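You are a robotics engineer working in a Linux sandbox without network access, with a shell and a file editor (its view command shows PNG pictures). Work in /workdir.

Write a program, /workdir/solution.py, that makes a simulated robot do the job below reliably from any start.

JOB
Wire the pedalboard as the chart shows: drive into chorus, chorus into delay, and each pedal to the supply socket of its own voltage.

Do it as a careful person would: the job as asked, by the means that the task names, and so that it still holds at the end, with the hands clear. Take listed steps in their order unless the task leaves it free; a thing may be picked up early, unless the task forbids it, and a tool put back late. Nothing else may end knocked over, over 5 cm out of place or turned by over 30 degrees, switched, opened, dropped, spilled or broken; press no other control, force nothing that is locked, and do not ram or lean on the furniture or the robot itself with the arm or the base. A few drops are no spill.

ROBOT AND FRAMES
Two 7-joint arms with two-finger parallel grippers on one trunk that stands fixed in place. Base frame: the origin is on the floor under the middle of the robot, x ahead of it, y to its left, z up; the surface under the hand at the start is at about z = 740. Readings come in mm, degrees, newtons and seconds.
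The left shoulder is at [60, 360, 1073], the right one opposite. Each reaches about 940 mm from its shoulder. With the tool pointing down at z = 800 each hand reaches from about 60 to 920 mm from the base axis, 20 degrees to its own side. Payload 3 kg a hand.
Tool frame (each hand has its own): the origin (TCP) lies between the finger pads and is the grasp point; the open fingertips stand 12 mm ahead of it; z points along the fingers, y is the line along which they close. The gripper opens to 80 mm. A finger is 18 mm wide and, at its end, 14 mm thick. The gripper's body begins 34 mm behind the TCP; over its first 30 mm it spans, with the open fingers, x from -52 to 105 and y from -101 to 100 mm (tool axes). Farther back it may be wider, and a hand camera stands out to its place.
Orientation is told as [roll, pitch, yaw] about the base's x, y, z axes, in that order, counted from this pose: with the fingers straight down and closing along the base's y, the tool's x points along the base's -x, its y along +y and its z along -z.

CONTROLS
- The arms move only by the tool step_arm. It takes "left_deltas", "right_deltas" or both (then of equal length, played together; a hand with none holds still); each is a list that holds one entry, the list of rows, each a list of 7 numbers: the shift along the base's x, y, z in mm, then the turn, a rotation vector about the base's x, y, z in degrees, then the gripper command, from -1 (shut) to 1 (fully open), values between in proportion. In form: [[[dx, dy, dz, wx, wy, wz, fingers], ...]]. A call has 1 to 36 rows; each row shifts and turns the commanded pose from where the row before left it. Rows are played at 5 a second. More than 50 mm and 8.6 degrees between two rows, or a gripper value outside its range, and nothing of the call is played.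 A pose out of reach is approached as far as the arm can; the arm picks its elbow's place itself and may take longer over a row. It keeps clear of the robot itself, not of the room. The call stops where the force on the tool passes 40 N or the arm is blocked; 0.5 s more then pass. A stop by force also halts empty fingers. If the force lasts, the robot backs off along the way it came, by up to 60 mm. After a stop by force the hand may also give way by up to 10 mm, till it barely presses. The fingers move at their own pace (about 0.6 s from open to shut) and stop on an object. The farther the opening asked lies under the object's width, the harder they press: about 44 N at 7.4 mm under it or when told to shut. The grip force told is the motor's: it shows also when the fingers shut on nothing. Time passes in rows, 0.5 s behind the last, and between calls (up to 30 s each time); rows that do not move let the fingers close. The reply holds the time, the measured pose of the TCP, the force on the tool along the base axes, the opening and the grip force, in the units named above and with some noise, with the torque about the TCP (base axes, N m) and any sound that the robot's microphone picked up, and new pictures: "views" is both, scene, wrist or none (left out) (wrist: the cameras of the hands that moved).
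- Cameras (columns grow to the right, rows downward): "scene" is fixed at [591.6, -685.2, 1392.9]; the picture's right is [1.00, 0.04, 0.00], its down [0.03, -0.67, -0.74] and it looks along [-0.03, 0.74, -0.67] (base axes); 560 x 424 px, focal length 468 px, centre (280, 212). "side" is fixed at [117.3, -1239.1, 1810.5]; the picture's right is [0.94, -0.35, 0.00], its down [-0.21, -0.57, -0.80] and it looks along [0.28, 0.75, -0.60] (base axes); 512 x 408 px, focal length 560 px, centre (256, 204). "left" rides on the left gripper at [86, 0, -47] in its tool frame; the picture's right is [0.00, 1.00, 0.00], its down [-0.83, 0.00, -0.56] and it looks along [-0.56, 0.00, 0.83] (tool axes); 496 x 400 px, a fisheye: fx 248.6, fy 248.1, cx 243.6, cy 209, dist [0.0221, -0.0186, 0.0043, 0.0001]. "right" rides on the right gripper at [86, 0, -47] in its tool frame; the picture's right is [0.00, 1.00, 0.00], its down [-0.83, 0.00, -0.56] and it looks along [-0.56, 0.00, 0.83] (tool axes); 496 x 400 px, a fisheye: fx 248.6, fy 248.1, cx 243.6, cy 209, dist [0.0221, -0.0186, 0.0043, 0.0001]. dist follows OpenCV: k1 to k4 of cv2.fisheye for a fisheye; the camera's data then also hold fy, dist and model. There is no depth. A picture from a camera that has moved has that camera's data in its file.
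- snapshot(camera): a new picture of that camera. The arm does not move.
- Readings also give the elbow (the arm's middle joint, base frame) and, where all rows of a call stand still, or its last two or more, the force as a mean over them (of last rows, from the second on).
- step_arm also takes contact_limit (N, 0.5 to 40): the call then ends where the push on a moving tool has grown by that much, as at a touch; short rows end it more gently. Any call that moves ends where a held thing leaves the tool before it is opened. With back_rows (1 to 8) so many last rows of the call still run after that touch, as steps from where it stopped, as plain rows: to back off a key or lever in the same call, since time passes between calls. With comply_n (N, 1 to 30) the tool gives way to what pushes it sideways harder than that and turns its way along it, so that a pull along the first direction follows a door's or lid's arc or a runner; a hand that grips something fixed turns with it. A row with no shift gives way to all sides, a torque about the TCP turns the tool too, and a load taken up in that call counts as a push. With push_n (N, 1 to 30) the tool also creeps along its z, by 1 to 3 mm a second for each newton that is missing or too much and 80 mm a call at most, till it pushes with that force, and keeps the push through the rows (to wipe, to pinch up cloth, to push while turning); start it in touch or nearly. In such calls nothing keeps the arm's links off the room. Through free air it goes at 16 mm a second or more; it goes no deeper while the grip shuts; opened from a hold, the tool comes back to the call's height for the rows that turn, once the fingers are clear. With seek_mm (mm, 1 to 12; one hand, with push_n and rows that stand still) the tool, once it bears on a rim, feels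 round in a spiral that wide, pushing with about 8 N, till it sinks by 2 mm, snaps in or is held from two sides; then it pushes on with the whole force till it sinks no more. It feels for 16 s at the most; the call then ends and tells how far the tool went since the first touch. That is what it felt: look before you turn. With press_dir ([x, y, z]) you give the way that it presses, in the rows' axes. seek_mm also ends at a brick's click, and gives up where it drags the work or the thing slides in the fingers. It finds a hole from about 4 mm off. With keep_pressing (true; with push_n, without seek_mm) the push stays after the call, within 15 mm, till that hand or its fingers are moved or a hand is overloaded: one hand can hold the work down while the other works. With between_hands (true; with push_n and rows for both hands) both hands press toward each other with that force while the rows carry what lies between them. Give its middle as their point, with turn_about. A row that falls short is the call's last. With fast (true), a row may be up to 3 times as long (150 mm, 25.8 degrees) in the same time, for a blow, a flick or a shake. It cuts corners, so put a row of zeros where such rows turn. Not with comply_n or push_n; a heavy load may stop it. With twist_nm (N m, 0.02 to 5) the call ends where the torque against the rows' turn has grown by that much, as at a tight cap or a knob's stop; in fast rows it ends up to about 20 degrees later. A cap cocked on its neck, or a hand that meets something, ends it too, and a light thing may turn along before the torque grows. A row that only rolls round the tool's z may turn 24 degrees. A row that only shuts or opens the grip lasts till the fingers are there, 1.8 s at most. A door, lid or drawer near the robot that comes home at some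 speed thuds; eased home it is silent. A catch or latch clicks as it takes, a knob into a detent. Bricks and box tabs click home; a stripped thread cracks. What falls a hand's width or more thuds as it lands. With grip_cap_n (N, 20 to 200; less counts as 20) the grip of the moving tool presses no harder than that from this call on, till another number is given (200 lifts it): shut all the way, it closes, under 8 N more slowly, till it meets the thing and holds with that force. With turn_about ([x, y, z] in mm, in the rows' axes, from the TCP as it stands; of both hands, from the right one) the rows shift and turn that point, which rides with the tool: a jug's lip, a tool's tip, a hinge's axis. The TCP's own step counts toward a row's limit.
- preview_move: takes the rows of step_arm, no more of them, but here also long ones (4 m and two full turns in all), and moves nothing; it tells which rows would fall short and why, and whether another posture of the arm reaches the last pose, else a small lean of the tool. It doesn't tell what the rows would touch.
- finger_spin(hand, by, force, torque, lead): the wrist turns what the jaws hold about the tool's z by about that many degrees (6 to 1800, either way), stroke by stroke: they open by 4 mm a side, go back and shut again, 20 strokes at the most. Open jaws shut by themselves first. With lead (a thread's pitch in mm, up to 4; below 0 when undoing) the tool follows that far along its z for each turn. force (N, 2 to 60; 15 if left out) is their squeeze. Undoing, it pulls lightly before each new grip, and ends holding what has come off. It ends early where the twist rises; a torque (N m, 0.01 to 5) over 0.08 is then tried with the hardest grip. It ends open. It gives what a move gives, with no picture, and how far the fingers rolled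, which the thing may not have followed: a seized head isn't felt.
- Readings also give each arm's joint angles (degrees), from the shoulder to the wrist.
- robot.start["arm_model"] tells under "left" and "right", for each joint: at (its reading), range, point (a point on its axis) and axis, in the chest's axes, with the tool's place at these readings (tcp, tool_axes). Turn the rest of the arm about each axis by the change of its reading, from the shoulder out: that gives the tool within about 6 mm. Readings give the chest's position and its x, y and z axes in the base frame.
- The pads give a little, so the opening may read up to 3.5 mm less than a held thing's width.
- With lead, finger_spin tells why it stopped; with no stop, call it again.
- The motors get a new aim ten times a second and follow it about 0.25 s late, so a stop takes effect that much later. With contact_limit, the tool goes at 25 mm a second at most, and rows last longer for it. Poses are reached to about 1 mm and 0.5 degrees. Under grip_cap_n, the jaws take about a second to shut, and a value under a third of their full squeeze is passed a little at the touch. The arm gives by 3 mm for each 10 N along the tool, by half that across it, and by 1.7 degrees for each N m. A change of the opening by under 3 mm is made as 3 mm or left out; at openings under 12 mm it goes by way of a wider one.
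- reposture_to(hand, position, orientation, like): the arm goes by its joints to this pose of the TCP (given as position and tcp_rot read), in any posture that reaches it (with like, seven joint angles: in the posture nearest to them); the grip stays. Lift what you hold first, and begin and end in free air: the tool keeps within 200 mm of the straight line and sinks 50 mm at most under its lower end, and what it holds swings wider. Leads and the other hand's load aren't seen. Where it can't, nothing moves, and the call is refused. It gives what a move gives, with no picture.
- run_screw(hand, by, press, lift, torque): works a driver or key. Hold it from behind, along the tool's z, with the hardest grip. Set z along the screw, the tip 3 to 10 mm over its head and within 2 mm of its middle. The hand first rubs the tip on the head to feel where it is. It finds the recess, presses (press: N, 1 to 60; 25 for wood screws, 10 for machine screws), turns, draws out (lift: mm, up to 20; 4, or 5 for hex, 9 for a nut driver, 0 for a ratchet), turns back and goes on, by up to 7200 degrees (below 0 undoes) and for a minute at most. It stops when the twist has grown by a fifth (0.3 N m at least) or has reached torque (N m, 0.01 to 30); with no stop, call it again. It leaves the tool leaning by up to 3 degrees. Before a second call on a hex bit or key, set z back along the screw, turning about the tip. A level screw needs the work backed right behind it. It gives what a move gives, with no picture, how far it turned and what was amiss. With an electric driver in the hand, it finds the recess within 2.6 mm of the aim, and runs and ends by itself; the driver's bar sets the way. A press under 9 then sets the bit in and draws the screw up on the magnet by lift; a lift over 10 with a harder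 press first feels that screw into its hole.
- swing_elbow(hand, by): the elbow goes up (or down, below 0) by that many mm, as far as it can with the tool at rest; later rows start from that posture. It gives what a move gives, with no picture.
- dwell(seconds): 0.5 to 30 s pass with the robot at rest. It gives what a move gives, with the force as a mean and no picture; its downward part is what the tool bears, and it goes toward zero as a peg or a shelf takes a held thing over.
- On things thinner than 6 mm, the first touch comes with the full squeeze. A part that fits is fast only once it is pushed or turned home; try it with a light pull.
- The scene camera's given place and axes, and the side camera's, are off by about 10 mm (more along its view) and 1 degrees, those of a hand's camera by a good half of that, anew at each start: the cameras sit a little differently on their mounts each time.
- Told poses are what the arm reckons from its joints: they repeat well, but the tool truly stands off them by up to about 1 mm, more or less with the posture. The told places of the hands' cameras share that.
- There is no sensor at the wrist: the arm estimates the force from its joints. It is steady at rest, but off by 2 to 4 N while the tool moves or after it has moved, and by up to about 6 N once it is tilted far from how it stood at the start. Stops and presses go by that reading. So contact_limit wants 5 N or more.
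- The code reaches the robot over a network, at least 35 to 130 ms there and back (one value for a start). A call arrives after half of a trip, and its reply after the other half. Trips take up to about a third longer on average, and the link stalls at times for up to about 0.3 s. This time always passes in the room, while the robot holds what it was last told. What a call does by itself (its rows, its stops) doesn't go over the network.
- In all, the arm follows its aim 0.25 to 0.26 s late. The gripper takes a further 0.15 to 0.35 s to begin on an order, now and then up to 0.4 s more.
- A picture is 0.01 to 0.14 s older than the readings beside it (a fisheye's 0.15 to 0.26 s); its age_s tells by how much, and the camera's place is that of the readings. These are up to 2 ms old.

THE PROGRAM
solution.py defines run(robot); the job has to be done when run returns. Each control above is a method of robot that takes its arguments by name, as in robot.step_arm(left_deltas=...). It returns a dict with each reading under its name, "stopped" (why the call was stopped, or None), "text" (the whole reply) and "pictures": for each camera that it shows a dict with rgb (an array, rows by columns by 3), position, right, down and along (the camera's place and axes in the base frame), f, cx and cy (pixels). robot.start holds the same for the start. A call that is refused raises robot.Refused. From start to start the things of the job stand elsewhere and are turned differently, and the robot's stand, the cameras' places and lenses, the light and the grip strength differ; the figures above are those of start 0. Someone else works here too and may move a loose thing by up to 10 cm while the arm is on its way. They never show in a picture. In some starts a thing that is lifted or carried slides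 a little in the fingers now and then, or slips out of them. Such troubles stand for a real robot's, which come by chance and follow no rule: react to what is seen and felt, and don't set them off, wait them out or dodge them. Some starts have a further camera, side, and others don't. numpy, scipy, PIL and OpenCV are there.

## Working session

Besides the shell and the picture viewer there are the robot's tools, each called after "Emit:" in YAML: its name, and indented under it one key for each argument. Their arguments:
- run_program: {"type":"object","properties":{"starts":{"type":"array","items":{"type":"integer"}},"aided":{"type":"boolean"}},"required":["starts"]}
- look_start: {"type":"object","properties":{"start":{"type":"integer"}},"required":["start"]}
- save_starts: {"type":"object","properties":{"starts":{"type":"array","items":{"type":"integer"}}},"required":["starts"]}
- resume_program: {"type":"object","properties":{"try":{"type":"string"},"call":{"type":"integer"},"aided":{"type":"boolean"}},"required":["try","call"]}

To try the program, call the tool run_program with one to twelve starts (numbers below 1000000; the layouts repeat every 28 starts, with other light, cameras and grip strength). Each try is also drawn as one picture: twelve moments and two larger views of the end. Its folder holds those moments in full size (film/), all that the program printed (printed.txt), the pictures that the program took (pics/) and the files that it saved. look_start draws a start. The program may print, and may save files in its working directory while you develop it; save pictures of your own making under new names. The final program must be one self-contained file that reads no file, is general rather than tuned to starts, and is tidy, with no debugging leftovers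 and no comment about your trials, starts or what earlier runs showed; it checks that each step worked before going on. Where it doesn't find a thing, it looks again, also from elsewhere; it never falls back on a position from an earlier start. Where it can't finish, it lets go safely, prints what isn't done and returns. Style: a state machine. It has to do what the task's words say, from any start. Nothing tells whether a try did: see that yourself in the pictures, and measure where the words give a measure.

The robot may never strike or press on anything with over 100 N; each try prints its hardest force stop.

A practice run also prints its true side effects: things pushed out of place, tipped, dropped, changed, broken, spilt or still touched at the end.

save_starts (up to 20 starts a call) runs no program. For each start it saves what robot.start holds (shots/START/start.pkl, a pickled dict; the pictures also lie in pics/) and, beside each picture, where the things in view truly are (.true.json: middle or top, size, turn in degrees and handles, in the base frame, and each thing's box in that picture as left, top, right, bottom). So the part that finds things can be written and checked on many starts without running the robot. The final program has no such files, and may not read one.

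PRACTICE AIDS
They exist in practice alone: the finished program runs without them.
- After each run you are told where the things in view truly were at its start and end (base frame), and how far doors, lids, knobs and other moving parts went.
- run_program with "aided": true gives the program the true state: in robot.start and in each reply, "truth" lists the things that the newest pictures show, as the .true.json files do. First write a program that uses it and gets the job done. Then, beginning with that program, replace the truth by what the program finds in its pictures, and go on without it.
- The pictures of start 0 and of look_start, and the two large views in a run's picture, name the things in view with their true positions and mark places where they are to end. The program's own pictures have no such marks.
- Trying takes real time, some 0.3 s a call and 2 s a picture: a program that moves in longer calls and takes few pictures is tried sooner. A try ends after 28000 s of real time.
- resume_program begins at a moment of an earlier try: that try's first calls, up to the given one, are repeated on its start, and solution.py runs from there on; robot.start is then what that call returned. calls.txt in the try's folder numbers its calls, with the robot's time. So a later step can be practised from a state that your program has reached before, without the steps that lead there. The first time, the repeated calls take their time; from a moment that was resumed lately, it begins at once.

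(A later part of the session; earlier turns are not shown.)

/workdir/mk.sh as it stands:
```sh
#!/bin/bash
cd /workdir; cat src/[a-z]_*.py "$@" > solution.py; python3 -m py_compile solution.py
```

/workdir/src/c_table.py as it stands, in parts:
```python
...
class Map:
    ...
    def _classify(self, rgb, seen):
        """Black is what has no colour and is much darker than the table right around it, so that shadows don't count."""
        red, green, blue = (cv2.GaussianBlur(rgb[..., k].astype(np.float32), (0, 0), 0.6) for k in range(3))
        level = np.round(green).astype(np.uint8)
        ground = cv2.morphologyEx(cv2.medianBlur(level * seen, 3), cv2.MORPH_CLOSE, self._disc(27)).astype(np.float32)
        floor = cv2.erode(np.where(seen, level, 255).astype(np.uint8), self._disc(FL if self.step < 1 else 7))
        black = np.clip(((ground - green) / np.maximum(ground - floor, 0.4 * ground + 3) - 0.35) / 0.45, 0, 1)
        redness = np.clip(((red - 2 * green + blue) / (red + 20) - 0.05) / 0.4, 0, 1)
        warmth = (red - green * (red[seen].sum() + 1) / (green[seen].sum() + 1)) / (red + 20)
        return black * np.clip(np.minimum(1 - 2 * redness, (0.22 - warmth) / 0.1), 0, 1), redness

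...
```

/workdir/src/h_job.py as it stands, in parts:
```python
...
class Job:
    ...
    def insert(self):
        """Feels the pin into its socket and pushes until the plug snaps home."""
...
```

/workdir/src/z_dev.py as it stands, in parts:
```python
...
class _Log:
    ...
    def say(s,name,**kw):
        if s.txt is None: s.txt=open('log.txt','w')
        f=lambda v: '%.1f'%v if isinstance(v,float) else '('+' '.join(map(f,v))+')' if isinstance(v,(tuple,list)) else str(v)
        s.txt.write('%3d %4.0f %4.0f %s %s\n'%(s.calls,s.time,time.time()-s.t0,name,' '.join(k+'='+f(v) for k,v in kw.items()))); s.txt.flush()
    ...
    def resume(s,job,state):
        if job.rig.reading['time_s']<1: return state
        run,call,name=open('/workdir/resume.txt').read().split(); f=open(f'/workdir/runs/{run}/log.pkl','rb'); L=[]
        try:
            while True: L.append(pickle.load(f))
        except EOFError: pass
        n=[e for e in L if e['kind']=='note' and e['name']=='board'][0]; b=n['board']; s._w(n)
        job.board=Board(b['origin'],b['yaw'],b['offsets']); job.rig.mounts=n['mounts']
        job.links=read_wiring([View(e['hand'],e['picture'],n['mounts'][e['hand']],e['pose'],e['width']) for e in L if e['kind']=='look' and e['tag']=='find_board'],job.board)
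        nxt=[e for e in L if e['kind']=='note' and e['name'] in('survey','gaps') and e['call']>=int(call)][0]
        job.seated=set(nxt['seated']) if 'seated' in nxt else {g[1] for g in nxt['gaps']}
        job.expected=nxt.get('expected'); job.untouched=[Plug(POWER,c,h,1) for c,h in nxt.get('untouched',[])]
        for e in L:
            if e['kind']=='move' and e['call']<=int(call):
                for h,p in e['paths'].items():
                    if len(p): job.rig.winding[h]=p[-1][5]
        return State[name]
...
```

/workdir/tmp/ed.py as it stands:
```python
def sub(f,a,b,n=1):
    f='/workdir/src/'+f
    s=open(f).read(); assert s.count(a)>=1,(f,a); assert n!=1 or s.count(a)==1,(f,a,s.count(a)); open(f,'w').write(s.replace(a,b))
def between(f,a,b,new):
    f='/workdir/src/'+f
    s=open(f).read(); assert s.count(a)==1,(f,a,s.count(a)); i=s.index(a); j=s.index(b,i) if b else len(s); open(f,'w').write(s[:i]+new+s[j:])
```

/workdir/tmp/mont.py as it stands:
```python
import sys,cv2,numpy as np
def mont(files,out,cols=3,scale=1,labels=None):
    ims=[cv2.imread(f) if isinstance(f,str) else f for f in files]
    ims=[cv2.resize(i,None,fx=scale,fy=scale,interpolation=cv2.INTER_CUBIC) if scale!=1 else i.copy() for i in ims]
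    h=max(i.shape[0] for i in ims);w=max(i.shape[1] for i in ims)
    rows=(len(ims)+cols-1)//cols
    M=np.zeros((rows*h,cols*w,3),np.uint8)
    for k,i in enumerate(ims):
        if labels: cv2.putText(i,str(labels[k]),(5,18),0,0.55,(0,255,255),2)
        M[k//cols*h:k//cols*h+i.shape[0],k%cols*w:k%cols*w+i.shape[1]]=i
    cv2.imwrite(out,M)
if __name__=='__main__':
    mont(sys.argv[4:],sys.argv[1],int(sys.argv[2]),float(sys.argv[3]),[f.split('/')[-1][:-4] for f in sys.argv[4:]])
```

```bash
cd /workdir; cat src/g_plan.py
```

```text
# ---------------------------------------------------------------- choosing a grasp and a way

BODY_GRIP = -2.5                       # where a plug is held to be plugged in, from the middle of its body
CARRY_Z = TABLE_Z + 82.0               # the fingers pass over seated plugs
CLEAR_Z = TABLE_Z + 100.0              # the whole hand passes over the knobs
OPEN_GROUND = 150.0                    # from this far out the hand may turn freely at any height
HANG_BEHIND = 72.0                     # a hoisted lead's other plug hangs so far behind the hand
WORK_WIDTH = 425.0                     # to either side of the board's middle; other things may lie beyond
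RELAYING_COST = 22.0                   # of an extra move, against the costs of awkward grasps and postures
WORST_COST = 60.0
FLIPPED_PITCH = 10.0                   # lifts the camera of a flipped hand over the knobs
RAKE_PITCH = -20.0
RAKE_NEAREST = 17.5                    # how near to the boxes' faces the raking fingers come down


@functools.lru_cache(maxsize=None)
def hand_points(opening):
    """Points all over the lower parts of the hand, in tool axes."""
    def fill(*ranges):
        return lattice(*(np.linspace(a, b, math.ceil(abs(b - a) / 11) + 1) for a, b in ranges))

    fingers = [fill((-length, length), side * (opening / 2 + np.array(breadth)), height)
               for side in (-1, 1) for length, breadth, height in FINGER_SHAPE]
    return np.concatenate(fingers + [fill(x, y, (z[1] - 22, z[1])) for x, y, z in HAND_SHAPE])


def clearance(board, seated, target, opening):
    """How near the hand comes to the board, its seated plugs, the chart behind it or what lies beyond the work area."""
    low, high = board.span()
    middle = board.middle()
    bounds = np.array(board.solids(seated) + [((-400, -145), (low - 40, high + 40), (TABLE_Z, TABLE_Z + 300)),
                                              ((-400, 600), (middle - 999, middle - WORK_WIDTH), (TABLE_Z, TABLE_Z + 25))])
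    points = target[:3] + hand_points(opening) @ tool_axes(*target[3:]).T
    points = np.column_stack([*board.coordinates(points), points[:, 2]])
    gaps = np.maximum(bounds[:, None, :, 0] - points, points - bounds[:, None, :, 1])
    gaps[..., 2] = points[:, 2] - bounds[:, None, 2, 1]
    return float(np.linalg.norm(np.maximum(gaps, 0), axis=-1).min())


def fingertips_down(place, yaw, pitch, z=TABLE_Z):
    """The pose over this place at which the fingertips' lowest edge is at height z."""
    lean = math.radians(abs(pitch))
    return pose([*place[:2], z + FINGERTIP * math.cos(lean) + 9 * math.sin(lean)], yaw, pitch)


@dataclass
class Grasp:
    """A way to take a plug: how far toward its tip, how far off its heading, and with what lean of the hand."""
    plug: Plug
    ahead: float = BODY_GRIP
    skew: float = 0.0
    pitch: float = 0.0
    flip: float = 0.0                  # half a turn either way puts the camera on the pin's side
    raised: float = 0.0                # how far above the table the plug is
    crowded: bool = False              # whether a cable lies where a finger comes down

    @property
    def direct(self):
        """Whether the plug can go into a socket as it is held."""
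        return self.ahead == BODY_GRIP and abs(self.skew) <= 12 and (self.flip != 0 or -10 <= self.pitch <= 0)

    @property
    def thickness(self):
        return self.plug.kind.diameter if self.ahead < self.plug.kind.body / 2 + 9 else 6.0

    @property
    def opening(self):
        skew = math.radians(abs(self.skew))
        return (self.thickness + 11) / math.cos(skew) + 18 * math.tan(skew)

    def pose(self, near_yaw=0.0):
        """The pose with the fingertips level with the plug's underside, wound the way that is nearest to `near_yaw`."""
        yaw = near_yaw + wrap(self.plug.heading + self.skew + self.flip - near_yaw)
        return fingertips_down(self.plug.point(self.ahead), yaw, self.pitch, TABLE_Z + self.raised)

    def awkwardness(self):
        return abs(self.pitch) / 7 + abs(self.skew) / 6 + abs(self.ahead - BODY_GRIP) / 5 + abs(self.flip) / 120

    def underfoot(self, table, layer):
        """The share of the ground that the fingers come down on or sweep which this layer of the map covers."""
        middle, sides = self.plug.point(self.ahead), self.opening / 2 + np.linspace(0, 14, 8)
        prints = placed(lattice(np.linspace(-10, 10, 7), [*sides, *-sides]), middle, self.plug.heading + self.skew)
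        beside = placed(lattice(np.linspace(-10, 10, 7), np.multiply([-1, 1], self.plug.kind.diameter / 2 + 3.5)), middle,
                        self.plug.heading)
        return float(table.sample(layer, np.concatenate([prints, beside])).mean())


def grasps(plug):
    """The ways to take a plug. A patch plug isn't flipped, since the camera has to see it from behind in the fingers."""
    ways = list(itertools.product((BODY_GRIP, 6, 13, 26, 36), (0, -12, 12, -25, 25), (0, -10, -20, 15, 30, 42)))
    if plug.kind is POWER:
        ways += itertools.product([BODY_GRIP], (0, -12, 12), [FLIPPED_PITCH], (-180, 180))
    return [Grasp(plug, *way) for way in ways if way[0] < plug.kind.nose - 7]


def plain_grasps(plug):
    return [grasp for grasp in grasps(plug) if grasp.direct and not grasp.skew]


def hemmed_in(board, lead):
    """Whether a lead lies so close along the board that the hand couldn't take it once other plugs are seated."""
    sockets = list(itertools.product(BOXES, range(3)))
    return not any(grasp.awkwardness() < 11 and clearance(board, sockets, grasp.pose(), grasp.opening) > 10
                   for plug in lead.plugs for grasp in grasps(plug))


def clutter(table, centres, reach):
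    """How much lies around these places; plugs count for more than cables."""
    around = lattice(*[np.linspace(-reach, reach, 21)] * 2)
    points = np.asarray(centres)[..., None, :2] + around[np.hypot(*around.T) <= reach]
    return table.sample(table.covered, points).mean(axis=-1) + 3 * table.sample(table.bulky, points).mean(axis=-1)


@dataclass
class Plan:
    """Which hand goes to which pose, how it takes a plug there, and the way that it then goes.

    With no socket the plug is only laid elsewhere; with no grasp the fingers rake.
    """
    cost: float
    hand: str
    grasp: Grasp
    start: np.ndarray
    way: list
    socket: tuple = None
    landing: np.ndarray = None         # where the lead's other plug should come to lie


class Planner:
    """Finds the next move for one link, given the table as last seen and the sockets that are taken."""

    def __init__(self, rig, board, table, link, seated, setbacks):
        self.rig, self.board, self.table, self.seated, self.setbacks = rig, board, table, seated, setbacks
        self.kind, *self.sockets = link
        self.anchor = next((socket for socket in self.sockets if socket in seated), None)
        self.layings = {}

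    def other(self, socket):
        return self.sockets[1 - self.sockets.index(socket)]

    def side(self, first):
        """1 if the link's other socket lies to the left of this one, else -1."""
        return math.copysign(1, self.board.left(self.other(first)) - self.board.left(first))

    def setbacks_near(self, place, radius):
        return sum(np.linalg.norm(setback - place[:2]) < radius for setback in self.setbacks)

    def grasp_cost(self, grasp):
        """The cost of what is in the way of a grasp, and of earlier failures with it."""
        room = clearance(self.board, self.seated, grasp.pose(), grasp.opening)
        if room < 5:
            return np.inf
        return (max(14 - room, 0) + 45 * grasp.underfoot(self.table, self.table.covered)
                + 250 * grasp.underfoot(self.table, self.table.bulky)
                + 6 * self.setbacks_near(grasp.pose(), 10) + 12 * self.setbacks_near(grasp.plug.centre, 40))

    def front(self, socket, pitch, flip=0.0):
        """The pose at carrying height from which a held plug is lowered in front of its socket."""
        return pose(self.board.place(self.kind.nose + 14, self.board.left(socket), CARRY_Z), self.board.yaw + flip, pitch)

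    def socket_strain(self, hand, socket, pitch, flip=0.0):
        """A patch plug may lie tipped, which the hand makes up for by leaning."""
        home = self.board.place(self.kind.body / 2, self.board.left(socket), TABLE_Z + SOCKET_HEIGHT + 8)
        return self.rig.strain(hand, pose(home, self.board.yaw + flip, pitch + (7 if self.kind is PATCH else 0)))

    def course(self, socket, turn, length):
        """Place and heading of a cable `length` from its seated plug, if it bends by `turn` to the left of the board."""
        steps = (np.arange(40) + 0.5) * length / 40
        headings = self.board.yaw + 180 - turn * np.minimum(steps / min(0.6 * self.kind.cable, 260), 1)
        start = self.board.place(self.kind.body + self.kind.relief, self.board.left(socket), TABLE_Z)
        return start + sum(map(unit, headings)) * length / 40, headings[-1]

    def second_plan(self, first, hand, grasp):
        """Takes the lead's second plug round to the front of its socket, with slack in the cable and without a loop."""
        board, side, socket, way = self.board, self.side(first), self.other(first), []
        yaw = board.yaw + grasp.flip
        start = grasp.pose(yaw + 135 * side)
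        if side * (start[5] - yaw) > 120:
            radius = 0.9 * self.kind.cable / (math.pi / 2)
            place = board.place(max(37 + radius, OPEN_GROUND), board.left(first) + side * (radius + 15), CARRY_Z)
            way.append(pose(place, yaw + 90 * side, grasp.pitch))
        cost = self.socket_strain(hand, socket, grasp.pitch, grasp.flip) + self.rig.strain(hand, start, *way)
        return Plan(cost, hand, grasp, start, way + [self.front(socket, grasp.pitch, grasp.flip)], socket)

    def laying_way(self, hand, socket, turn, pitch):
        """From where the lead hangs free down to its socket. A cable is stiff, so the hand arcs about the other plug."""
        kind, way = self.kind, []
        length = kind.cable + kind.heel
        radius = math.hypot(length, CARRY_Z - TABLE_Z)
        for lean in np.linspace(math.asin(HANG_BEHIND / radius), math.asin(length / radius), 6, endpoint=False):
            place, along = self.course(socket, turn, length - radius * math.sin(lean))
            target = pose(place + radius * math.cos(lean) * UP, along - 180, pitch)
            target[5] = np.clip(target[5], *np.add(self.rig.yaw_range(hand, target), (25, -25)))
            way.append(target)
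        way[0][:2] = (self.course(socket, turn, length)[0] + HANG_BEHIND * unit(way[0][5]))[:2]
        return [at_height(way[0], CARRY_Z + kind.cable + kind.nose - 35)] + way

    def laying(self, hand, socket, pitch):
        """The best way to hoist a lead by one plug and lay it out toward this socket: cost, way, other plug's place."""
        if (hand, socket, pitch) in self.layings:
            return self.layings[hand, socket, pitch]
        kind, best = self.kind, (np.inf, None, None)
        for turn in self.side(socket) * np.array([15, 30, 45, 60, 75, 90]):
            landing, heading = self.course(socket, turn, kind.cable + kind.heel)
            out, left = self.board.coordinates(landing)
            if not OPEN_GROUND + 15 < out < 360 or abs(left - self.board.middle()) > WORK_WIDTH - 75:
                continue
            way = self.laying_way(hand, socket, turn, pitch)
            second = max(min(self.second_plan(socket, other, grasp).cost + grasp.awkwardness() for other in HANDS
                             for grasp in plain_grasps(Plug(kind, landing[:2], heading + error, 1.0)))
                         for error in (-12, 12))
            cost = (self.rig.strain(hand, *way) / 4 + self.socket_strain(hand, socket, pitch) + min(second, 25)
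                    + 25 * clutter(self.table, landing, 50) + max(230 - out, 0) / 30 + 6 * self.setbacks_near(landing, 30))
            if cost < best[0]:
                best = (cost, way + [self.front(socket, pitch)], landing[:2])
        self.layings[hand, socket, pitch] = best
        return best

    def easiest_start(self, hand, grasp):
        return grasp.pose(np.mean(self.rig.yaw_range(hand, grasp.pose())))

    def insertions(self, grasp):
        """The plans that take a plug to a socket with this grasp, costed without the grasp itself."""
        if self.anchor:
            return [self.second_plan(self.anchor, hand, grasp) for hand in HANDS]
        plans = []
        for hand, socket in itertools.product(() if grasp.flip else HANDS, self.sockets):
            start, (cost, way, landing) = self.easiest_start(hand, grasp), self.laying(hand, socket, grasp.pitch)
            plans.append(Plan(cost - self.least_laying + self.rig.strain(hand, start), hand, grasp, start, way, socket,
                              landing))
        return plans

    def least_laying(self):
        """The part of a laying's cost that no choice avoids."""
        return min(WORST_COST, *(self.laying(*choice)[0] for choice in itertools.product(HANDS, self.sockets, (0, -10))))

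    def resting_place(self, hand, grasp, start):
        """The pose at which to lay a held plug down, clear of other things and handy for its socket, or None."""
        board, kind = self.board, self.kind
        spots = lattice(np.arange(OPEN_GROUND, 340, 20), board.middle() + np.arange(-340, 341, 20), range(-100, 101, 25))
        centres = board.origin[:2] - spots[:, :1] * board.inward[:2] + spots[:, 1:2] * board.along[:2]
        headings, shifts = start[5] - grasp.flip + spots[:, 2], centres - start[:2]
        distances = np.linalg.norm(shifts, axis=1)
        costs = (distances / 60 + np.abs(spots[:, 2]) / 25 + np.maximum(-shifts @ unit(start[5] - grasp.flip)[:2], 0) / 60
                 + 60 * clutter(self.table, centres, 36) + 20 * (distances < 45))
        if self.anchor:
            out, aside = spots[:, 0] - kind.body - kind.relief, spots[:, 1] - board.left(self.anchor)
            natural = board.yaw + 180 - 1.6 * np.degrees(np.arctan2(aside, out))
            costs += np.abs(wrap(headings - natural)) / 8 + np.abs(np.hypot(out, aside) / kind.cable - 0.9) * 15
            costs[np.hypot(out, aside) > kind.cable] = np.inf
        for number in np.argsort(costs)[:400]:
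            laid = Plug(kind, centres[number], wrap(headings[number]), 1.0)
            target = Grasp(laid, grasp.ahead, 0.0, grasp.pitch, grasp.flip).pose(headings[number] + grasp.flip)
            if (np.isfinite(costs[number]) and self.rig.strain(hand, target) < 4
                    and any(plan.cost < 12 for again in plain_grasps(laid) for plan in self.insertions(again))):
                return target
        return None

    def plans(self, plugs, worst):
        """Plans for these plugs, the best first: straight into a socket, or else to a better place on the table."""
        plans = []
        for plug in plugs:
            own = np.clip(self.board.coordinates(plug.centre)[0], 0, 300) / 100 + 30 * max(0.9 - plug.score, 0)
            for grasp in grasps(plug):
                cost = own + grasp.awkwardness() + self.grasp_cost(grasp)
                if cost > worst:
                    continue
                options = self.insertions(grasp) if grasp.direct else []
                for hand in () if grasp.flip else HANDS:
                    start = self.easiest_start(hand, grasp)
                    options.append(Plan(RELAYING_COST + self.rig.strain(hand, start), hand, grasp, start, []))
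                plans += [replace(plan, cost=cost + plan.cost) for plan in options if cost + plan.cost < worst]
        for plan in sorted(plans, key=lambda plan: plan.cost)[:30]:
            if plan.socket is None:
                target = self.resting_place(plan.hand, plan.grasp, plan.start)
                if target is None:
                    continue
                plan.way = [at_height(target, CARRY_Z), target]
            yield plan

    def regrips(self, socket, gap, lay_out):
        """Plans that take a plug which stands `gap` out of its socket, and put it back, after a new laying or at once."""
        board, kind, plans = self.board, self.kind, []
        plug = Plug(kind, board.place(kind.body / 2 + gap, board.left(socket), 0)[:2], board.yaw, 1.0)
        for hand, pitch in itertools.product(HANDS, (0, -10)):
            cost, way, landing = (self.laying(hand, socket, pitch) if lay_out else
                                  (self.socket_strain(hand, socket, pitch), [self.front(socket, pitch)], None))
            grasp = Grasp(plug, pitch=pitch, raised=SOCKET_HEIGHT - kind.diameter / 2)
            plans.append(Plan(cost + grasp.awkwardness(), hand, grasp, grasp.pose(), way, socket, landing))
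        return sorted((plan for plan in plans if np.isfinite(plan.cost)), key=lambda plan: plan.cost)

    def rakings(self, leads):
        """Plans that put the shut fingers down on the board's side of a lead, near a plug, and draw it outward."""
        board, plans = self.board, []
        for lead in leads:
            kind, centres = lead.plugs[0].kind, np.array([plug.centre for plug in lead.plugs])
            bodies = np.array([plug.point(ahead) for plug in lead.plugs for ahead in (-12, 0, 12)])
            points = np.concatenate([bodies, lead.course])
            outs, lefts = board.coordinates(points)
            edges = outs - np.repeat([kind.diameter / 2, kind.gauge / 2], [len(bodies), len(lead.course)])
            for point, left in zip(points, lefts):
                gap = edges[np.abs(lefts - left) < 15].min() - RAKE_NEAREST
                out = RAKE_NEAREST + max(gap - 14, 0)
                stroke = max(OPEN_GROUND + 10 - out, 80)
                start = fingertips_down(board.place(out, left, 0), board.yaw, RAKE_PITCH, TABLE_Z + 1)
                end = shifted(start, stroke * (0.25 * np.sign(lefts.mean() - left) * board.along - board.inward))
                if out + stroke > 330 or min(clearance(board, self.seated, p, 0.0) for p in (start, end)) < 2:
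                    continue
                cost = (max(10 - gap, 0) + abs(np.linalg.norm(centres - point, axis=1).min() - 50) / 15
                        + 3 * self.setbacks_near(start, 20))
                plans += [Plan(cost + self.rig.strain(hand, start, end), hand, None, start, [end]) for hand in HANDS]
        return sorted((plan for plan in plans if plan.cost < WORST_COST), key=lambda plan: plan.cost)

    def withdrawal(self, start):
        """Up a little and straight away from the board, so that the cable comes out from under its edge."""
        out = self.board.coordinates(start[:3])[0]
        if out >= OPEN_GROUND - 20:
            return [at_height(start, CARRY_Z)]
        raised = at_height(start, max(start[2], TABLE_Z + 55))
        return [raised, at_height(shifted(raised, (out - OPEN_GROUND + 20) * self.board.inward), CARRY_Z)]
```

```bash
cd /workdir; cat src/h_job.py
```

```text
# ---------------------------------------------------------------- the job

# Camera stands over the table, as distance in front of the boxes, height, pitch and shifts along them.
SURVEY_STANDS = ((165, 290, 18, (-115, 115)), (270, 290, 25, (-60, 170)), (110, 250, 5, (-170, 60)))
MOST_ROUNDS = 60                       # of looking at the table and acting
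MOST_RAKINGS = 5                       # before the first plug is seated
MOST_TROUBLES = 14                     # without a further plug seated


class State(enum.Enum):
    FIND_BOARD = enum.auto()
    SURVEY = enum.auto()
    RAKE = enum.auto()
    APPROACH = enum.auto()
    GRIP = enum.auto()
    CARRY = enum.auto()
    INSERT = enum.auto()
    RELEASE = enum.auto()
    SET_DOWN = enum.auto()
    UNPLUG = enum.auto()
    RECOVER = enum.auto()
    CHECK_SOCKETS = enum.auto()
    FINISH = enum.auto()
    DONE = enum.auto()


class Job:
    """The state machine. Each state is a method of the same name that returns the next state or raises Trouble."""

    def __init__(self, robot):
        self.rig = Rig(robot)
        self.board, self.links = None, []
        self.seated = set()                # sockets that hold their plug
        self.planner = self.plan = None
        self.held = None                   # the held plug's middle in tool axes, and the pitch that makes it level
        self.untouched = []                # the plugs as they lay before the present lead was hoisted
        self.expected = None               # where that lead's loose plug should lie
        self.setbacks = []                 # places where a grasp came to nothing
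        self.rounds = self.troubles = self.rakings = 0
        self.tries = 0                     # approaches since a plug last went into a socket

    def run(self):
        state = State.FIND_BOARD
        state = LOG.resume(self, state)  #DEV
        while state is not State.DONE:
            LOG.tag = state.name.lower()  #DEV
            try:
                state = getattr(self, state.name.lower())()
            except (Trouble, self.rig.robot.Refused) as trouble:
                print(f"{state.name}: {trouble}")
                LOG.say("TROUBLE", what=str(trouble)[:150])  #DEV
                self.troubles += 1
                state = State.FINISH if self.troubles > MOST_TROUBLES + 3 else State.RECOVER

    # ---- helpers

    def parking(self, hand):
        return pose([440, (self.board.origin[1] if self.board else 0) + SIDE[hand] * 450, 1080])

    def holds(self):
        return self.held is not None and self.rig.width(self.plan.hand) > self.plan.grasp.thickness - 4.5

    def carry_along(self, waypoints, stride=30.0, rest=1):
        self.rig.travel({self.plan.hand: waypoints}, stride, rest)
        if not self.holds():
            raise Trouble("the plug has left the fingers")

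    def descend(self, target, by_feel=14.0):
        """Lowers the hand to a pose, the last part by feel. Returns how far above it the hand was stopped."""
        rig, hand = self.rig, self.plan.hand
        rig.travel({hand: [shifted(target, by_feel * UP)]}, stride=25)
        if not rig.move({hand: [target]}, stride=2, rest=2, contact_limit=6):
            return 0.0
        rig.travel({hand: [shifted(rig.pose(hand), 0.6 * UP)]})
        return rig.pose(hand)[2] - target[2]

    def shut_on_plug(self):
        rig, hand, grasp = self.rig, self.plan.hand, self.plan.grasp
        kind = grasp.plug.kind
        rig.set_fingers(hand, 0.0)
        if not grasp.thickness - 4.5 < rig.width(hand) < kind.diameter + 0.5:
            raise Trouble(f"the fingers shut to {rig.width(hand)} mm, which isn't the plug")
        here = rig.pose(hand)
        middle = np.array([*grasp.plug.centre, TABLE_Z + grasp.raised + kind.diameter / 2])
        self.held = ((middle - here[:3]) @ tool_axes(*here[3:]) * [1, 0, 1], grasp.pitch)

    def open_link(self):
        """The link to work on: one that is begun, else the next in the order of the task."""
        unfinished = [link for link in self.links if not self.seated.issuperset(link[1:])]
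        return max(unfinished, key=lambda link: len(self.seated.intersection(link[1:])), default=None)

    def adopt(self, plans):
        """Takes the first of these plans that the arm can follow while the other one is parked."""
        for plan in itertools.islice(plans, 8):
            idle = HANDS[1 - HANDS.index(plan.hand)]
            if np.abs(self.rig.pose(idle) - self.parking(idle)).max() > 5:
                self.rig.travel({idle: [self.parking(idle)]})
            if self.rig.reaches(plan.hand, [at_height(plan.start, CLEAR_Z + 50), plan.start, *plan.way]):
                self.plan = plan
                LOG.plan(self)  #DEV
                return True
        return False

    def look_over_table(self, out, height, pitch, shifts):
        rig, board, views = self.rig, self.board, []
        for shift in shifts[::-1] if self.plan and self.plan.hand == "right" else shifts:
            views += rig.look_from({hand: camera_pose(board.place(out, board.middle() + shift + SIDE[hand] * 230,
                                                                  TABLE_Z + height), board.yaw, pitch) for hand in HANDS})
        for hand in HANDS:
            rig.straighten_elbow(hand)
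        return views

    def suspicion(self, plug):
        """What speaks against a plug being the loose end of the lead that is half plugged in."""
        unmoved = any(np.linalg.norm(plug.centre - old.centre) < 10 and abs(wrap(plug.heading - old.heading)) < 20
                      for old in self.untouched)
        return 15 * unmoved + (0 if self.expected is None else min(np.linalg.norm(plug.centre - self.expected) / 25, 10))

    # ---- states

    def find_board(self):
        rig = self.rig
        pedals = search_pedals(rig)
        if pedals is None:
            raise Trouble("the pedals aren't in sight")
        board, views = first_board(rig, pedals)
        if board is None:
            raise Trouble("the sockets aren't in sight")
        views += calibration_views(rig, board)
        board, rig.mounts, _ = calibrate(views, board, rig.mounts)
        LOG.note("board", board=vars(board), mounts=rig.mounts, err=_)  #DEV
        self.links = read_wiring(views, board)
        self.board = board
        return State.SURVEY

    def survey(self):
        """Looks over the table, from further stands if need be, and plans the next move."""
        rig, board, link = self.rig, self.board, self.open_link()
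        self.rounds += 1
        if self.rounds > MOST_ROUNDS or self.troubles > MOST_TROUBLES:
            return State.FINISH
        if LOG.enough():  #DEV
            return State.FINISH  #DEV
        if rig.heard("pop") or link is None:
            return State.CHECK_SOCKETS
        kind, views = link[0], []
        loose = {sort: sum(other[0] is sort and not self.seated.intersection(other[1:]) for other in self.links)
                 for sort in (PATCH, POWER)}
        heels = {socket: board.socket(*socket) - (kind.body + kind.relief) * board.inward
                 for other in self.links for socket in other[1:]
                 if other[0] is kind and self.seated.intersection(other[1:]) == {socket}}
        other_heels = [heel for socket, heel in heels.items() if socket not in link]
        corners = np.array([board.place(out, board.middle() + side * WORK_WIDTH, 0)[:2]
                            for out in (-125, 430) for side in (-1, 1)])
        rig.opening = {hand: 80.0 for hand in HANDS}
        for stand in SURVEY_STANDS:
            views += self.look_over_table(*stand)
            table = Map(views, board, self.seated, corners.min(axis=0), corners.max(axis=0), 1.0, 5.0)
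            self.planner = planner = Planner(rig, board, table, link, self.seated, self.setbacks)
            tangle = Tangle(table, kind)
            leads = tangle.explain(loose[kind])[1]
            if not self.seated and self.rakings < MOST_RAKINGS:
                hemmed = [lead for lead in leads + Tangle(table, POWER).explain(loose[POWER])[1] if hemmed_in(board, lead)]
                if self.adopt(planner.rakings(hemmed)):
                    LOG.survey(self, link, loose[kind], tangle.plugs, [p for lead in hemmed for p in lead.plugs])  #DEV
                    return State.RAKE
            if planner.anchor:
                wanted = list(filter(None, [tangle.tethered_plug(heels[planner.anchor], other_heels, loose[kind],
                                                                 self.suspicion)]))
            else:
                wanted = self.untouched = [plug for lead in leads for plug in lead.plugs]
            LOG.survey(self, link, loose[kind], tangle.plugs, wanted)  #DEV
            if self.adopt(planner.plans(wanted, 48 - 8 * self.tries if planner.anchor else WORST_COST)):
                return State.APPROACH
        if planner.anchor and self.adopt(planner.regrips(planner.anchor, 0.0, lay_out=True)):
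            self.untouched = tangle.plugs
            self.setbacks.append(self.plan.landing)
            return State.UNPLUG
        if not planner.anchor and self.adopt(planner.rakings(leads)):
            return State.RAKE
        raise Trouble(f"no {kind.name} lead is to be had")

    def rake(self):
        """Draws a lead that can't be taken where it lies out into the open with the shut fingers."""
        rig, plan = self.rig, self.plan
        self.rakings += 1
        self.setbacks.append(plan.start[:2])
        rig.opening[plan.hand] = 1.0
        rig.travel({plan.hand: [at_height(plan.start, CLEAR_Z + 50), at_height(plan.start, CLEAR_Z)]}, rest=4)
        short = self.descend(plan.start, by_feel=30)
        LOG.say("rake", short=short, w=rig.width(plan.hand))  #DEV
        if short < PATCH.diameter + 1:
            rig.move({plan.hand: [shifted(plan.way[0], short * UP)]}, stride=5, contact_limit=12)
        rig.travel({plan.hand: [at_height(rig.pose(plan.hand), CLEAR_Z)]}, stride=20)
        return State.SURVEY

    def approach(self):
        """Goes over the chosen plug and places it exactly, in case it has been moved or was misjudged."""
        rig, plan, grasp = self.rig, self.plan, self.plan.grasp
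        plug, above = grasp.plug, at_height(plan.start, CLEAR_Z)
        above[4] = min(above[4], 15)
        self.setbacks.append(above[:2])
        self.tries += 1
        rig.travel({plan.hand: [at_height(above, CLEAR_Z + 50), above]}, rest=4)
        view = rig.look(plan.hand)
        table = Map([view], self.board, self.seated, plug.centre - 75, plug.centre + 75, 0.5, plug.kind.diameter / 2)
        found = [without_parallax(seen, view) for seen in find_plugs(table, plug.kind, margin=1.2, least=0.72)]
        found = [seen for seen in found if np.linalg.norm(seen.centre - plug.centre) < 14]
        LOG.close(self, found)  #DEV
        found = [seen for seen in found
                 if seen.score > found[0].score - 0.05 and abs(wrap(seen.heading - plug.heading)) < 25]
        if not found:
            raise Trouble("the plug isn't where it was seen")
        grasp.plug = found[0]
        if clearance(self.board, self.seated, grasp.pose(), grasp.opening) < 3:
            raise Trouble("the plug lies too near the board for this grasp")
        grasp.crowded = grasp.underfoot(table, table.covered) > 0.02
        return State.GRIP

    def grip(self):
        """Shuts the fingers just above the table, or just above any cable that lies beside the plug."""
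        rig, plan, grasp = self.rig, self.plan, self.plan.grasp
        spare = POWER.gauge + 0.4 if grasp.crowded and abs(grasp.pitch) <= 10 else 1.0
        target = shifted(grasp.pose(plan.start[5]), spare * UP)
        rig.opening[plan.hand] = grasp.opening
        rig.travel({plan.hand: [at_height(target, CLEAR_Z - 5)]})
        short = self.descend(target)
        LOG.say("grip", short=short, crowded=grasp.crowded, dz=rig.pose(plan.hand)[2] - target[2])  #DEV
        if spare + short > grasp.plug.kind.diameter / 2 + 3:
            raise Trouble("the fingers came down on something beside the plug")
        self.shut_on_plug()
        return State.CARRY

    def unplug(self):
        """Takes a plug that is in a socket and draws it out."""
        rig, plan, grasp = self.rig, self.plan, self.plan.grasp
        target = plan.start
        rig.opening[plan.hand] = grasp.plug.kind.diameter + 8
        rig.travel({plan.hand: [at_height(target, CLEAR_Z + 50), at_height(target, CARRY_Z)]}, rest=3)
        if self.descend(target) > 4:
            raise Trouble("the fingers came down on something beside the socket")
        self.seated.discard(plan.socket)
        self.shut_on_plug()
        self.carry_along([shifted(target, -(grasp.plug.kind.pin + 14) * self.board.inward)], stride=4, rest=3)
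        rig.heard("pop")
        return State.INSERT if plan.landing is None else State.CARRY

    def carry(self):
        plan = self.plan
        way = self.planner.withdrawal(self.rig.pose(plan.hand))
        if plan.socket is None:
            self.carry_along(way)
            return State.SET_DOWN
        if plan.landing is None:
            self.carry_along(way + plan.way, rest=4)
        else:
            self.carry_along(way + plan.way[:1], stride=35)
            self.rig.wait(plan.grasp.plug.kind.settling)
            self.expected = plan.landing
            self.carry_along(plan.way[1:], rest=4)
        return State.INSERT

    def home_pose(self):
        """The pose at which the held plug is seated."""
        (middle, pitch), yaw = self.held, self.board.yaw + self.plan.grasp.flip
        place = self.board.socket(*self.plan.socket) - self.plan.grasp.plug.kind.body / 2 * self.board.inward
        return pose(place - tool_axes(0, pitch, yaw) @ middle, yaw, pitch)

    def insert(self):
        """Feels the pin into its socket and pushes until the plug snaps home."""
        rig, hand, inward = self.rig, self.plan.hand, self.board.inward
        kind = self.plan.grasp.plug.kind
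        for search in (5, 8):
            if kind is PATCH:
                LOG.guess = self.held  #DEV
                self.held = held_patch_plug(rig.look(hand), *self.held)
                LOG.say("held", guess=LOG.guess, measured=self.held, fit=LOG.fit)  #DEV
                if not (-22 < self.held[1] < 10 and self.held[0][0] < 3.5):
                    raise Trouble("the plug sits badly in the fingers")
            home = self.home_pose()
            ready = shifted(home, -(kind.pin + 6) * inward)
            self.carry_along([at_height(ready, rig.pose(hand)[2]), ready], stride=12)
            rig.heard("snap")
            rig.move({hand: []}, rest=4, push_n=20, seek_mm=search, press_dir=inward.tolist())
            seated, short = rig.heard("snap"), (home - rig.pose(hand))[:3] @ inward
            LOG.say("seek", off=rig.pose(hand) - home, snap=seated, w=rig.width(hand))  #DEV
            if not seated and self.holds() and short < kind.pin - 5:
                self.push_home(home)
                seated, short = rig.heard("snap"), (home - rig.pose(hand))[:3] @ inward
                LOG.say("push", off=rig.pose(hand) - home, snap=seated, w=rig.width(hand))  #DEV
            if seated and short < 7:
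                return State.RELEASE
            back = shifted(rig.pose(hand), (short - kind.pin - 12) * inward)
            self.carry_along([back, at_height(back, CARRY_Z)], stride=8, rest=4)
            rig.heard("pop")
        raise Trouble(f"the {kind.name} plug didn't go home")

    def push_home(self, home):
        """With the pin's tip in the socket, brings the plug into line and pushes it in."""
        rig, hand, inward = self.rig, self.plan.hand, self.board.inward
        here = rig.pose(hand)
        short = (home - here)[:3] @ inward
        if short > 20:
            straight = shifted(home, -short * inward)
            straight[4] = here[4] - math.degrees((here[2] - home[2]) / (short + 18))
            rig.move({hand: [straight]}, stride=2)
        rig.move({hand: [shifted(rig.pose(hand), (short + 9) * inward)]}, stride=3, contact_limit=28)
        rig.move({hand: [shifted(rig.pose(hand), -0.5 * inward)]})

    def release(self):
        rig, plan = self.rig, self.plan
        self.seated.add(plan.socket)
        self.held, self.tries = None, 0
        if not plan.grasp.raised:
            self.troubles, self.setbacks = 0, []
        rig.set_fingers(plan.hand, plan.grasp.plug.kind.diameter + 6)
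        rig.travel({plan.hand: [at_height(shifted(rig.pose(plan.hand), -3 * self.board.inward), CLEAR_Z)]}, stride=15)
        return State.SURVEY

    def set_down(self):
        rig, plan = self.rig, self.plan
        self.carry_along(plan.way[:1])
        self.descend(shifted(plan.way[1], 2 * UP))
        self.held, self.expected = None, plan.way[1][:2]
        rig.set_fingers(plan.hand, plan.grasp.opening)
        rig.travel({plan.hand: [at_height(rig.pose(plan.hand), CLEAR_Z)]}, stride=25)
        return State.SURVEY

    def recover(self):
        """Lays down what is still held, or else brings empty hands up out of the way."""
        rig, plan = self.rig, self.plan
        if self.holds() and plan.socket is not None:
            plan.socket = None
            target = self.planner.resting_place(plan.hand, plan.grasp, rig.pose(plan.hand))
            if target is not None:
                plan.way = [at_height(target, CARRY_Z), target]
                return State.SET_DOWN
        self.held = None
        for hand in HANDS:
            if rig.opening[hand] == 0:
                rig.set_fingers(hand, rig.width(hand) + 8)
                self.expected = rig.pose(hand)[:2]
            if rig.pose(hand)[2] < CLEAR_Z:
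                rig.move({hand: [at_height(rig.pose(hand), CLEAR_Z + 10)]}, stride=20)
        return State.SURVEY if self.board else State.FIND_BOARD

    def check_sockets(self):
        """Looks at all seated plugs from above. One that stands out is put in again, one that is gone is fetched."""
        rig, board = self.rig, self.board
        rig.opening = {hand: 80.0 for hand in HANDS}
        corners = np.array([board.place(out, board.middle() + left, 0)[:2] for out in (-10, 90) for left in (-260, 260)])
        levels = []
        for out, shift in ((50, 55), (70, -55)):
            views = rig.look_from({hand: camera_pose(board.place(out, board.middle() + shift + SIDE[hand] * 150,
                                                                 TABLE_Z + 200), board.yaw, -4) for hand in HANDS})
            levels.append(Map(views, board, (), corners.min(axis=0), corners.max(axis=0), 0.5, board.origin[2] - TABLE_Z))
        gaps = {(link, socket): seat_gap(levels, board, link[0], socket)
                for link in self.links for socket in link[1:] if socket in self.seated}
        LOG.note("gaps", gaps=[(l[0].name, s, g) for (l, s), g in gaps.items()])  #DEV
        LOG.say("gaps", gaps=list(gaps.values()))  #DEV
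        for (_, socket), gap in gaps.items():
            if gap is None:
                self.seated.discard(socket)
                self.untouched, self.expected = [], None
        for (link, socket), gap in gaps.items():
            if gap is not None and gap > 3.5:
                self.planner = Planner(rig, board, levels[0], link, self.seated - {socket}, [])
                if self.adopt(self.planner.regrips(socket, gap, lay_out=False)):
                    return State.UNPLUG
        return State.SURVEY if self.open_link() else State.FINISH

    def finish(self):
        rig = self.rig
        rig.opening = {hand: 80.0 for hand in HANDS}
        rig.move({hand: [at_height(rig.pose(hand), max(rig.pose(hand)[2], CLEAR_Z + 50)), self.parking(hand)]
                  for hand in HANDS})
        undone = [f"{a[0]} to {b[0]}" for _, a, b in self.links if not self.seated.issuperset((a, b))]
        if not self.links:
            print("Not done: the board wasn't found, so nothing is wired.")
        else:
            print("Not done: " + ", ".join(undone) + "." if undone else "The pedalboard is wired.")
        return State.DONE


def run(robot):
    robot = LOG.wrap(robot)  #DEV
    Job(robot).run()
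    LOG.end()  #DEV
```

```bash
cd /workdir; cat tmp/l.sh; cat tmp/g.py; cat tmp/s.py; cat dev/off.py
```

```text
#!/bin/bash
# run from to
awk -v a=${2:-0} -v b=${3:-9999} '$1>=a && $1<=b' /workdir/runs/$1/log.txt | cut -c1-4,15- | grep -v "${4:-grip short=0.0\|snap=True\| held }" | sed 's/survey link=//; s/plugs=//; s/costs=()//; s/hand=//; s/plug=//; s/found=//; s/\.0\b//g; s/  */ /g; s/TROUBLE what=/!! /' | cut -c1-150
exec(open('dev/off.py').read())
ims=[];lab=[]
for run in sys.argv[1:]:
    L=load(run); b,_=getboard(L); V=views(L,['check'])[:4]
    corners = np.array([b.place(out, b.middle() + left, 0)[:2] for out in (-10, 90) for left in (-260, 260)])
    T=[Map(V[k:k+2], b, (), corners.min(axis=0), corners.max(axis=0), 0.5, b.origin[2] - TABLE_Z) for k in (0,2)]
    for t in T: ims+=[draw(t,[])[:,60:-60],draw(t,[],layer=t.black+.5*t.red)[:,60:-60]]; lab+=[run,'']
    for k,s,g in note(L,'gaps')[0]['gaps']:
        g=seat_gap(T,b,PATCH if k=='patch' else POWER,s); print(g,'%.2f'%LOG.step[0],LOG.step[1],end=' | ')
    print()
mont(ims,'tmp/o.png',2,labels=lab)
# truth of seated plugs at the first check + seek log
exec(open('/workdir/dev/off.py').read())
for run in sys.argv[1:]:
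    L=load(run); b,_=getboard(L); V=[e for e in L if e['kind']=='look' and e['tag']=='check_sockets'][:4]
    if not V: continue
    T={}
    for e in V:
        for t in e['truth'] or []:
            if t['name'].endswith('plug'): T[round(t['centre'][1])]=t
    fx=round(b.origin[0]/10)*10
    print(run[4:],' '.join('%s%.0f/%.0f/%.0f'%(t['name'][1],t['centre'][0]-fx+(3 if 'patch' in t['name'] else 13),t['centre'][2]-776,t.get('tilt',90)-90) for k,t in sorted(T.items(),reverse=True)), t if run==sys.argv[1] else '')
import pickle,sys,glob,os
sys.path.insert(0,'/workdir/tmp')
from mont import mont
exec(''.join(open(f).read() for f in sorted(glob.glob('/workdir/src/[a-z]_*.py'))))
def load(run):
    f=open(f'/workdir/runs/{run}/log.pkl','rb'); out=[]
    while True:
        try: out.append(pickle.load(f))
        except (EOFError,pickle.UnpicklingError): return out
def note(L,name): return [e for e in L if e['kind']=='note' and e['name']==name]
def getboard(L,name='board'):
    n=note(L,name)[0]; b=n['board']; return Board(b['origin'],b['yaw'],b['offsets']), n.get('mounts')
def views(L,tags=None,mounts=None):
    out=[]
    for e in L:
        if e['kind']=='look' and (tags is None or any(e['tag'].startswith(t) for t in tags)):
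            v=View(e['hand'],e['picture'],e['mount'] if mounts is None else mounts[e['hand']],e['pose'],e['width']); v.e=e; out.append(v)
    return out

def draw(table,plugs,scale=1,layer=None):
    im=table.rgb[...,::-1].copy() if layer is None else cv2.cvtColor((np.clip(layer,0,1)*255).astype(np.uint8),cv2.COLOR_GRAY2BGR)
    if scale!=1: im=cv2.resize(im,None,fx=scale,fy=scale)
    im=np.ascontiguousarray(im[::-1,::-1]); H,W=im.shape[:2]
    px=lambda p:np.round(np.array([W-1,H-1])-((np.asarray(p)[...,:2]-table.low)/table.step*scale)[...,::-1]).astype(np.int32)
    cols=[(255,0,0),(0,200,0),(0,200,255),(255,0,255),(255,255,0),(0,128,255)]
    for k,p in enumerate(plugs):
        c=cols[k%6]; k_=p.kind
        cv2.polylines(im,[px(placed(np.array([[-13.5,-1],[13.5,-1],[k_.nose,0],[13.5,1],[-13.5,1]])*[1,k_.diameter/2+1],p.centre,p.heading))],True,c,1)
        cv2.putText(im,'%d:%.2f'%(k,p.score),tuple(map(int,px(p.centre)+[-20,-12])),0,0.4,c,1)
        if getattr(p,'cable',None) is not None: cv2.polylines(im,[px(p.cable)],False,c,1)
    return im

np.set_printoptions(suppress=True,precision=1,linewidth=200)

def survey_at(L,call):
    """views of the survey that ended at this call, note, table"""
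    board,mounts=getboard(L)
    i=[k for k,e in enumerate(L) if e['kind']=='note' and e['name']=='survey' and e['call']==call][0]
    n=L[i]; j=i
    while L[j-1]['tag']=='survey' and not (L[j-1]['kind']=='note' and L[j-1]['name']=='survey'): j-=1
    V=views(L[j:i])
    return board,V,n
```

```bash
cd /workdir; sed -i 's/self._disc(FL if self.step < 1 else 7)/self._disc(15 if self.step < 1 else 7)/' src/c_table.py; ./mk.sh; for s in 39 28 32 52 43; do echo == $s; grep -n "gaps" runs/021_start$s/log.txt | head -1; grep -B3 -m1 gaps runs/021_start$s/log.txt | cut -c1-150; done; sed -n 236,252p runs/021_start39/calls.txt | cut -c1-150
```

```text
== 39
57:249  490  936 gaps gaps=(1.0 1.0 0.0 -0.5 None None None None None None)
234  463  882 close found=(336,155@115:0.98)
237  469  887 grip short=0.0 crowded=False dz=-0.1
241  481  918 seek off=[ 0.3  0.2  0.2 -0.2  1.   0. ] snap=True w=9.6
249  490  936 gaps gaps=(1.0 1.0 0.0 -0.5 None None None None None None)
== 28
74:321  626 1262 gaps gaps=(None 0.5 0.0 0.0 None None None None None None)
306  598 1195 close found=(333,162@124:0.99)
309  603 1202 grip short=0.0 crowded=False dz=-0.4
313  616 1241 seek off=[ 1.5 -0.5 -0.4 -0.2  0.8 -0.2] snap=True w=9.8
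321  626 1262 gaps gaps=(None 0.5 0.0 0.0 None None None None None None)
== 32
64:290  603 1180 gaps gaps=(0.0 1.0 0.5 0.0 None None None None None None)
275  574 1116 close found=(468,186@115:0.99)
278  580 1122 grip short=0.0 crowded=False dz=-0.3
282  593 1160 seek off=[ 0.1  0.   0.1 -0.4  1.5 -0.4] snap=True w=9.9
290  603 1180 gaps gaps=(0.0 1.0 0.5 0.0 None None None None None None)
== 52
71:304  615 1171 gaps gaps=(-1.0 0.0 0.0 -0.5 None None None None None None)
289  587 1112 close found=(352,174@120:0.97)
292  593 1118 grip short=0.0 crowded=False dz=0.0
296  606 1152 seek off=[-0.7  0.6 -0.4 -0.4  1.3  0.1] snap=True w=9.6
304  615 1171 gaps gaps=(-1.0 0.0 0.0 -0.5 None None None None None None)
== 43
85:313  620 1204 gaps gaps=(0.0 0.0 1.0 0.5 None None None None None None)
306  614 1187 TROUBLE what=the arm fell short
307  616 1190 STOP tag=check_sockets why=the arm fell short
307  616 1190 TROUBLE what=the arm fell short
313  620 1204 gaps gaps=(0.0 0.0 1.0 0.5 None None None None None None)
236 466.1 s step_arm
237 468.7 s step_arm
238 470.6 s step_arm
239 475.3 s step_arm
240 477.1 s step_arm
241 481.1 s step_arm
242 482.9 s step_arm
243 484.4 s step_arm
244 487.8 s step_arm
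245 487.9 s snapshot
246 487.9 s snapshot
247 490.1 s step_arm
248 490.2 s snapshot
249 490.3 s snapshot
250 493.1 s step_arm
251 493.1 s snapshot
252 493.2 s snapshot
```

```bash
cd /workdir; python3 - <<'E'
import sys; sys.path.insert(0,'tmp')
from ed import *
sub('z_dev.py',"""        run,call,name=open('/workdir/resume.txt').read().split(); f=open(f'/workdir/runs/{run}/log.pkl','rb'); L=[]
""","""        def when(line):
            run,call,_=line.split()
            return abs([float(l.split()[1]) for l in open(f'/workdir/runs/{run}/calls.txt') if l.split()[0]==call][0]-job.rig.reading['time_s'])
        run,call,name=min(open('/workdir/resume.txt').read().strip().split('\\n'),key=when).split(); f=open(f'/workdir/runs/{run}/log.pkl','rb'); L=[]
        s.say('resume',run=run,call=call); s.calls=int(call)
""")
E
./mk.sh; grep -n "" runs/021_start28/calls.txt | sed -n 312,318p; head -3 runs/021_start28/calls.txt
printf "021_start39 243 CHECK_SOCKETS\n021_start28 315 CHECK_SOCKETS\n" > resume.txt
```

```text
312:312 611.9 s step_arm
313:313 616.1 s step_arm
314:314 618.1 s step_arm
315:315 619.7 s step_arm
316:316 623.1 s step_arm
317:317 623.2 s snapshot
318:318 623.3 s snapshot
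1 2.3 s step_arm
2 2.4 s snapshot
3 2.5 s snapshot
```

Emit:
resume_program:
  try: "021_start28"
  call: 315
  aided: true

```text
start 28: the program ran to its end; ended at 630 s after 7 calls; force stops 0; side effects: none; picture: runs/028_start28/film.png
truly, at the start (base frame, mm): patch lead middle [677.0, 201.0, 743.0]; patch plug middle [685.0, 327.0, 747.0], turned 177.0 degrees; patch plug middle [671.0, 75.0, 747.0], turned -3.0 degrees; patch lead middle [616.0, -186.0, 743.0]; patch plug middle [638.0, -62.0, 747.0], turned 170.0 degrees; patch plug middle [595.0, -310.0, 747.0], turned -10.0 degrees; power lead middle [492.0, -85.0, 742.0]; power plug middle [452.0, 157.0, 745.0], turned -171.0 degrees; power plug middle [532.0, -328.0, 745.0], turned -171.0 degrees; power lead middle [594.0, 129.0, 742.0]; power plug middle [621.0, 373.0, 745.0], turned 174.0 degrees; power plug middle [568.0, -116.0, 745.0], turned 174.0 degrees; power lead middle [650.0, 29.0, 742.0]; power plug middle [651.0, 275.0, 745.0], turned 180.0 degrees; power plug middle [649.0, -217.0, 745.0], turned 180.0 degrees; switch ring middle [564.0, -456.0, 757.0], turned -90.0 degrees
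truly, at the end (base frame, mm): patch lead middle [603.0, 27.0, 765.0]; patch plug middle [677.0, -5.0, 776.0], turned -91.0 degrees; patch plug middle [677.0, 51.0, 776.0], turned 85.0 degrees; patch lead middle [603.0, 143.0, 766.0]; patch plug middle [677.0, 113.0, 776.0], turned -92.0 degrees; patch plug middle [677.0, 169.0, 776.0], turned -90.0 degrees; power lead middle [573.0, 33.0, 753.0]; power plug middle [666.0, 200.0, 775.0], turned -81.0 degrees; power plug middle [667.0, -139.0, 776.0], turned 87.0 degrees; power lead middle [559.0, -61.0, 753.0]; power plug middle [667.0, 82.0, 776.0], turned 91.0 degrees; power plug middle [667.0, -201.0, 776.0], turned -74.0 degrees; power lead middle [541.0, -96.0, 756.0]; power plug middle [667.0, -170.0, 776.0], turned 93.0 degrees; power plug middle [667.0, -36.0, 777.0], turned 87.0 degrees; thumb wheel middle [516.0, -456.0, 758.0], turned -90.0 degrees
The pedalboard is wired.
```

```bash
cd /workdir; cat runs/028_start28/log.txt; python3 tmp/g.py 028_start28
```

```text
  0    0  952 resume run=021_start28 call=315
321  627  966 gaps gaps=(-1.5 -1.5 -1.5 -1.5 -1.0 -1.5 -1.5 -2.0 -1.5 -2.0)
322  630  970 end real=969.6 cpu=3.0
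-1.5 0.96 [-1.5  0.5] | -1.5 0.97 [-1.5  0. ] | -1.5 0.92 [-1.5  1. ] | -1.5 0.96 [-1.5  0.5] | -1.0 0.71 [-1.  0.] | -1.5 0.70 [-1.5  0.5] | -1.5 0.65 [-1.5  0.5] | -2.0 0.81 [-2.  0.] | -1.5 0.60 [-1.5  1. ] | -2.0 0.62 [-2.  0.] | 
```

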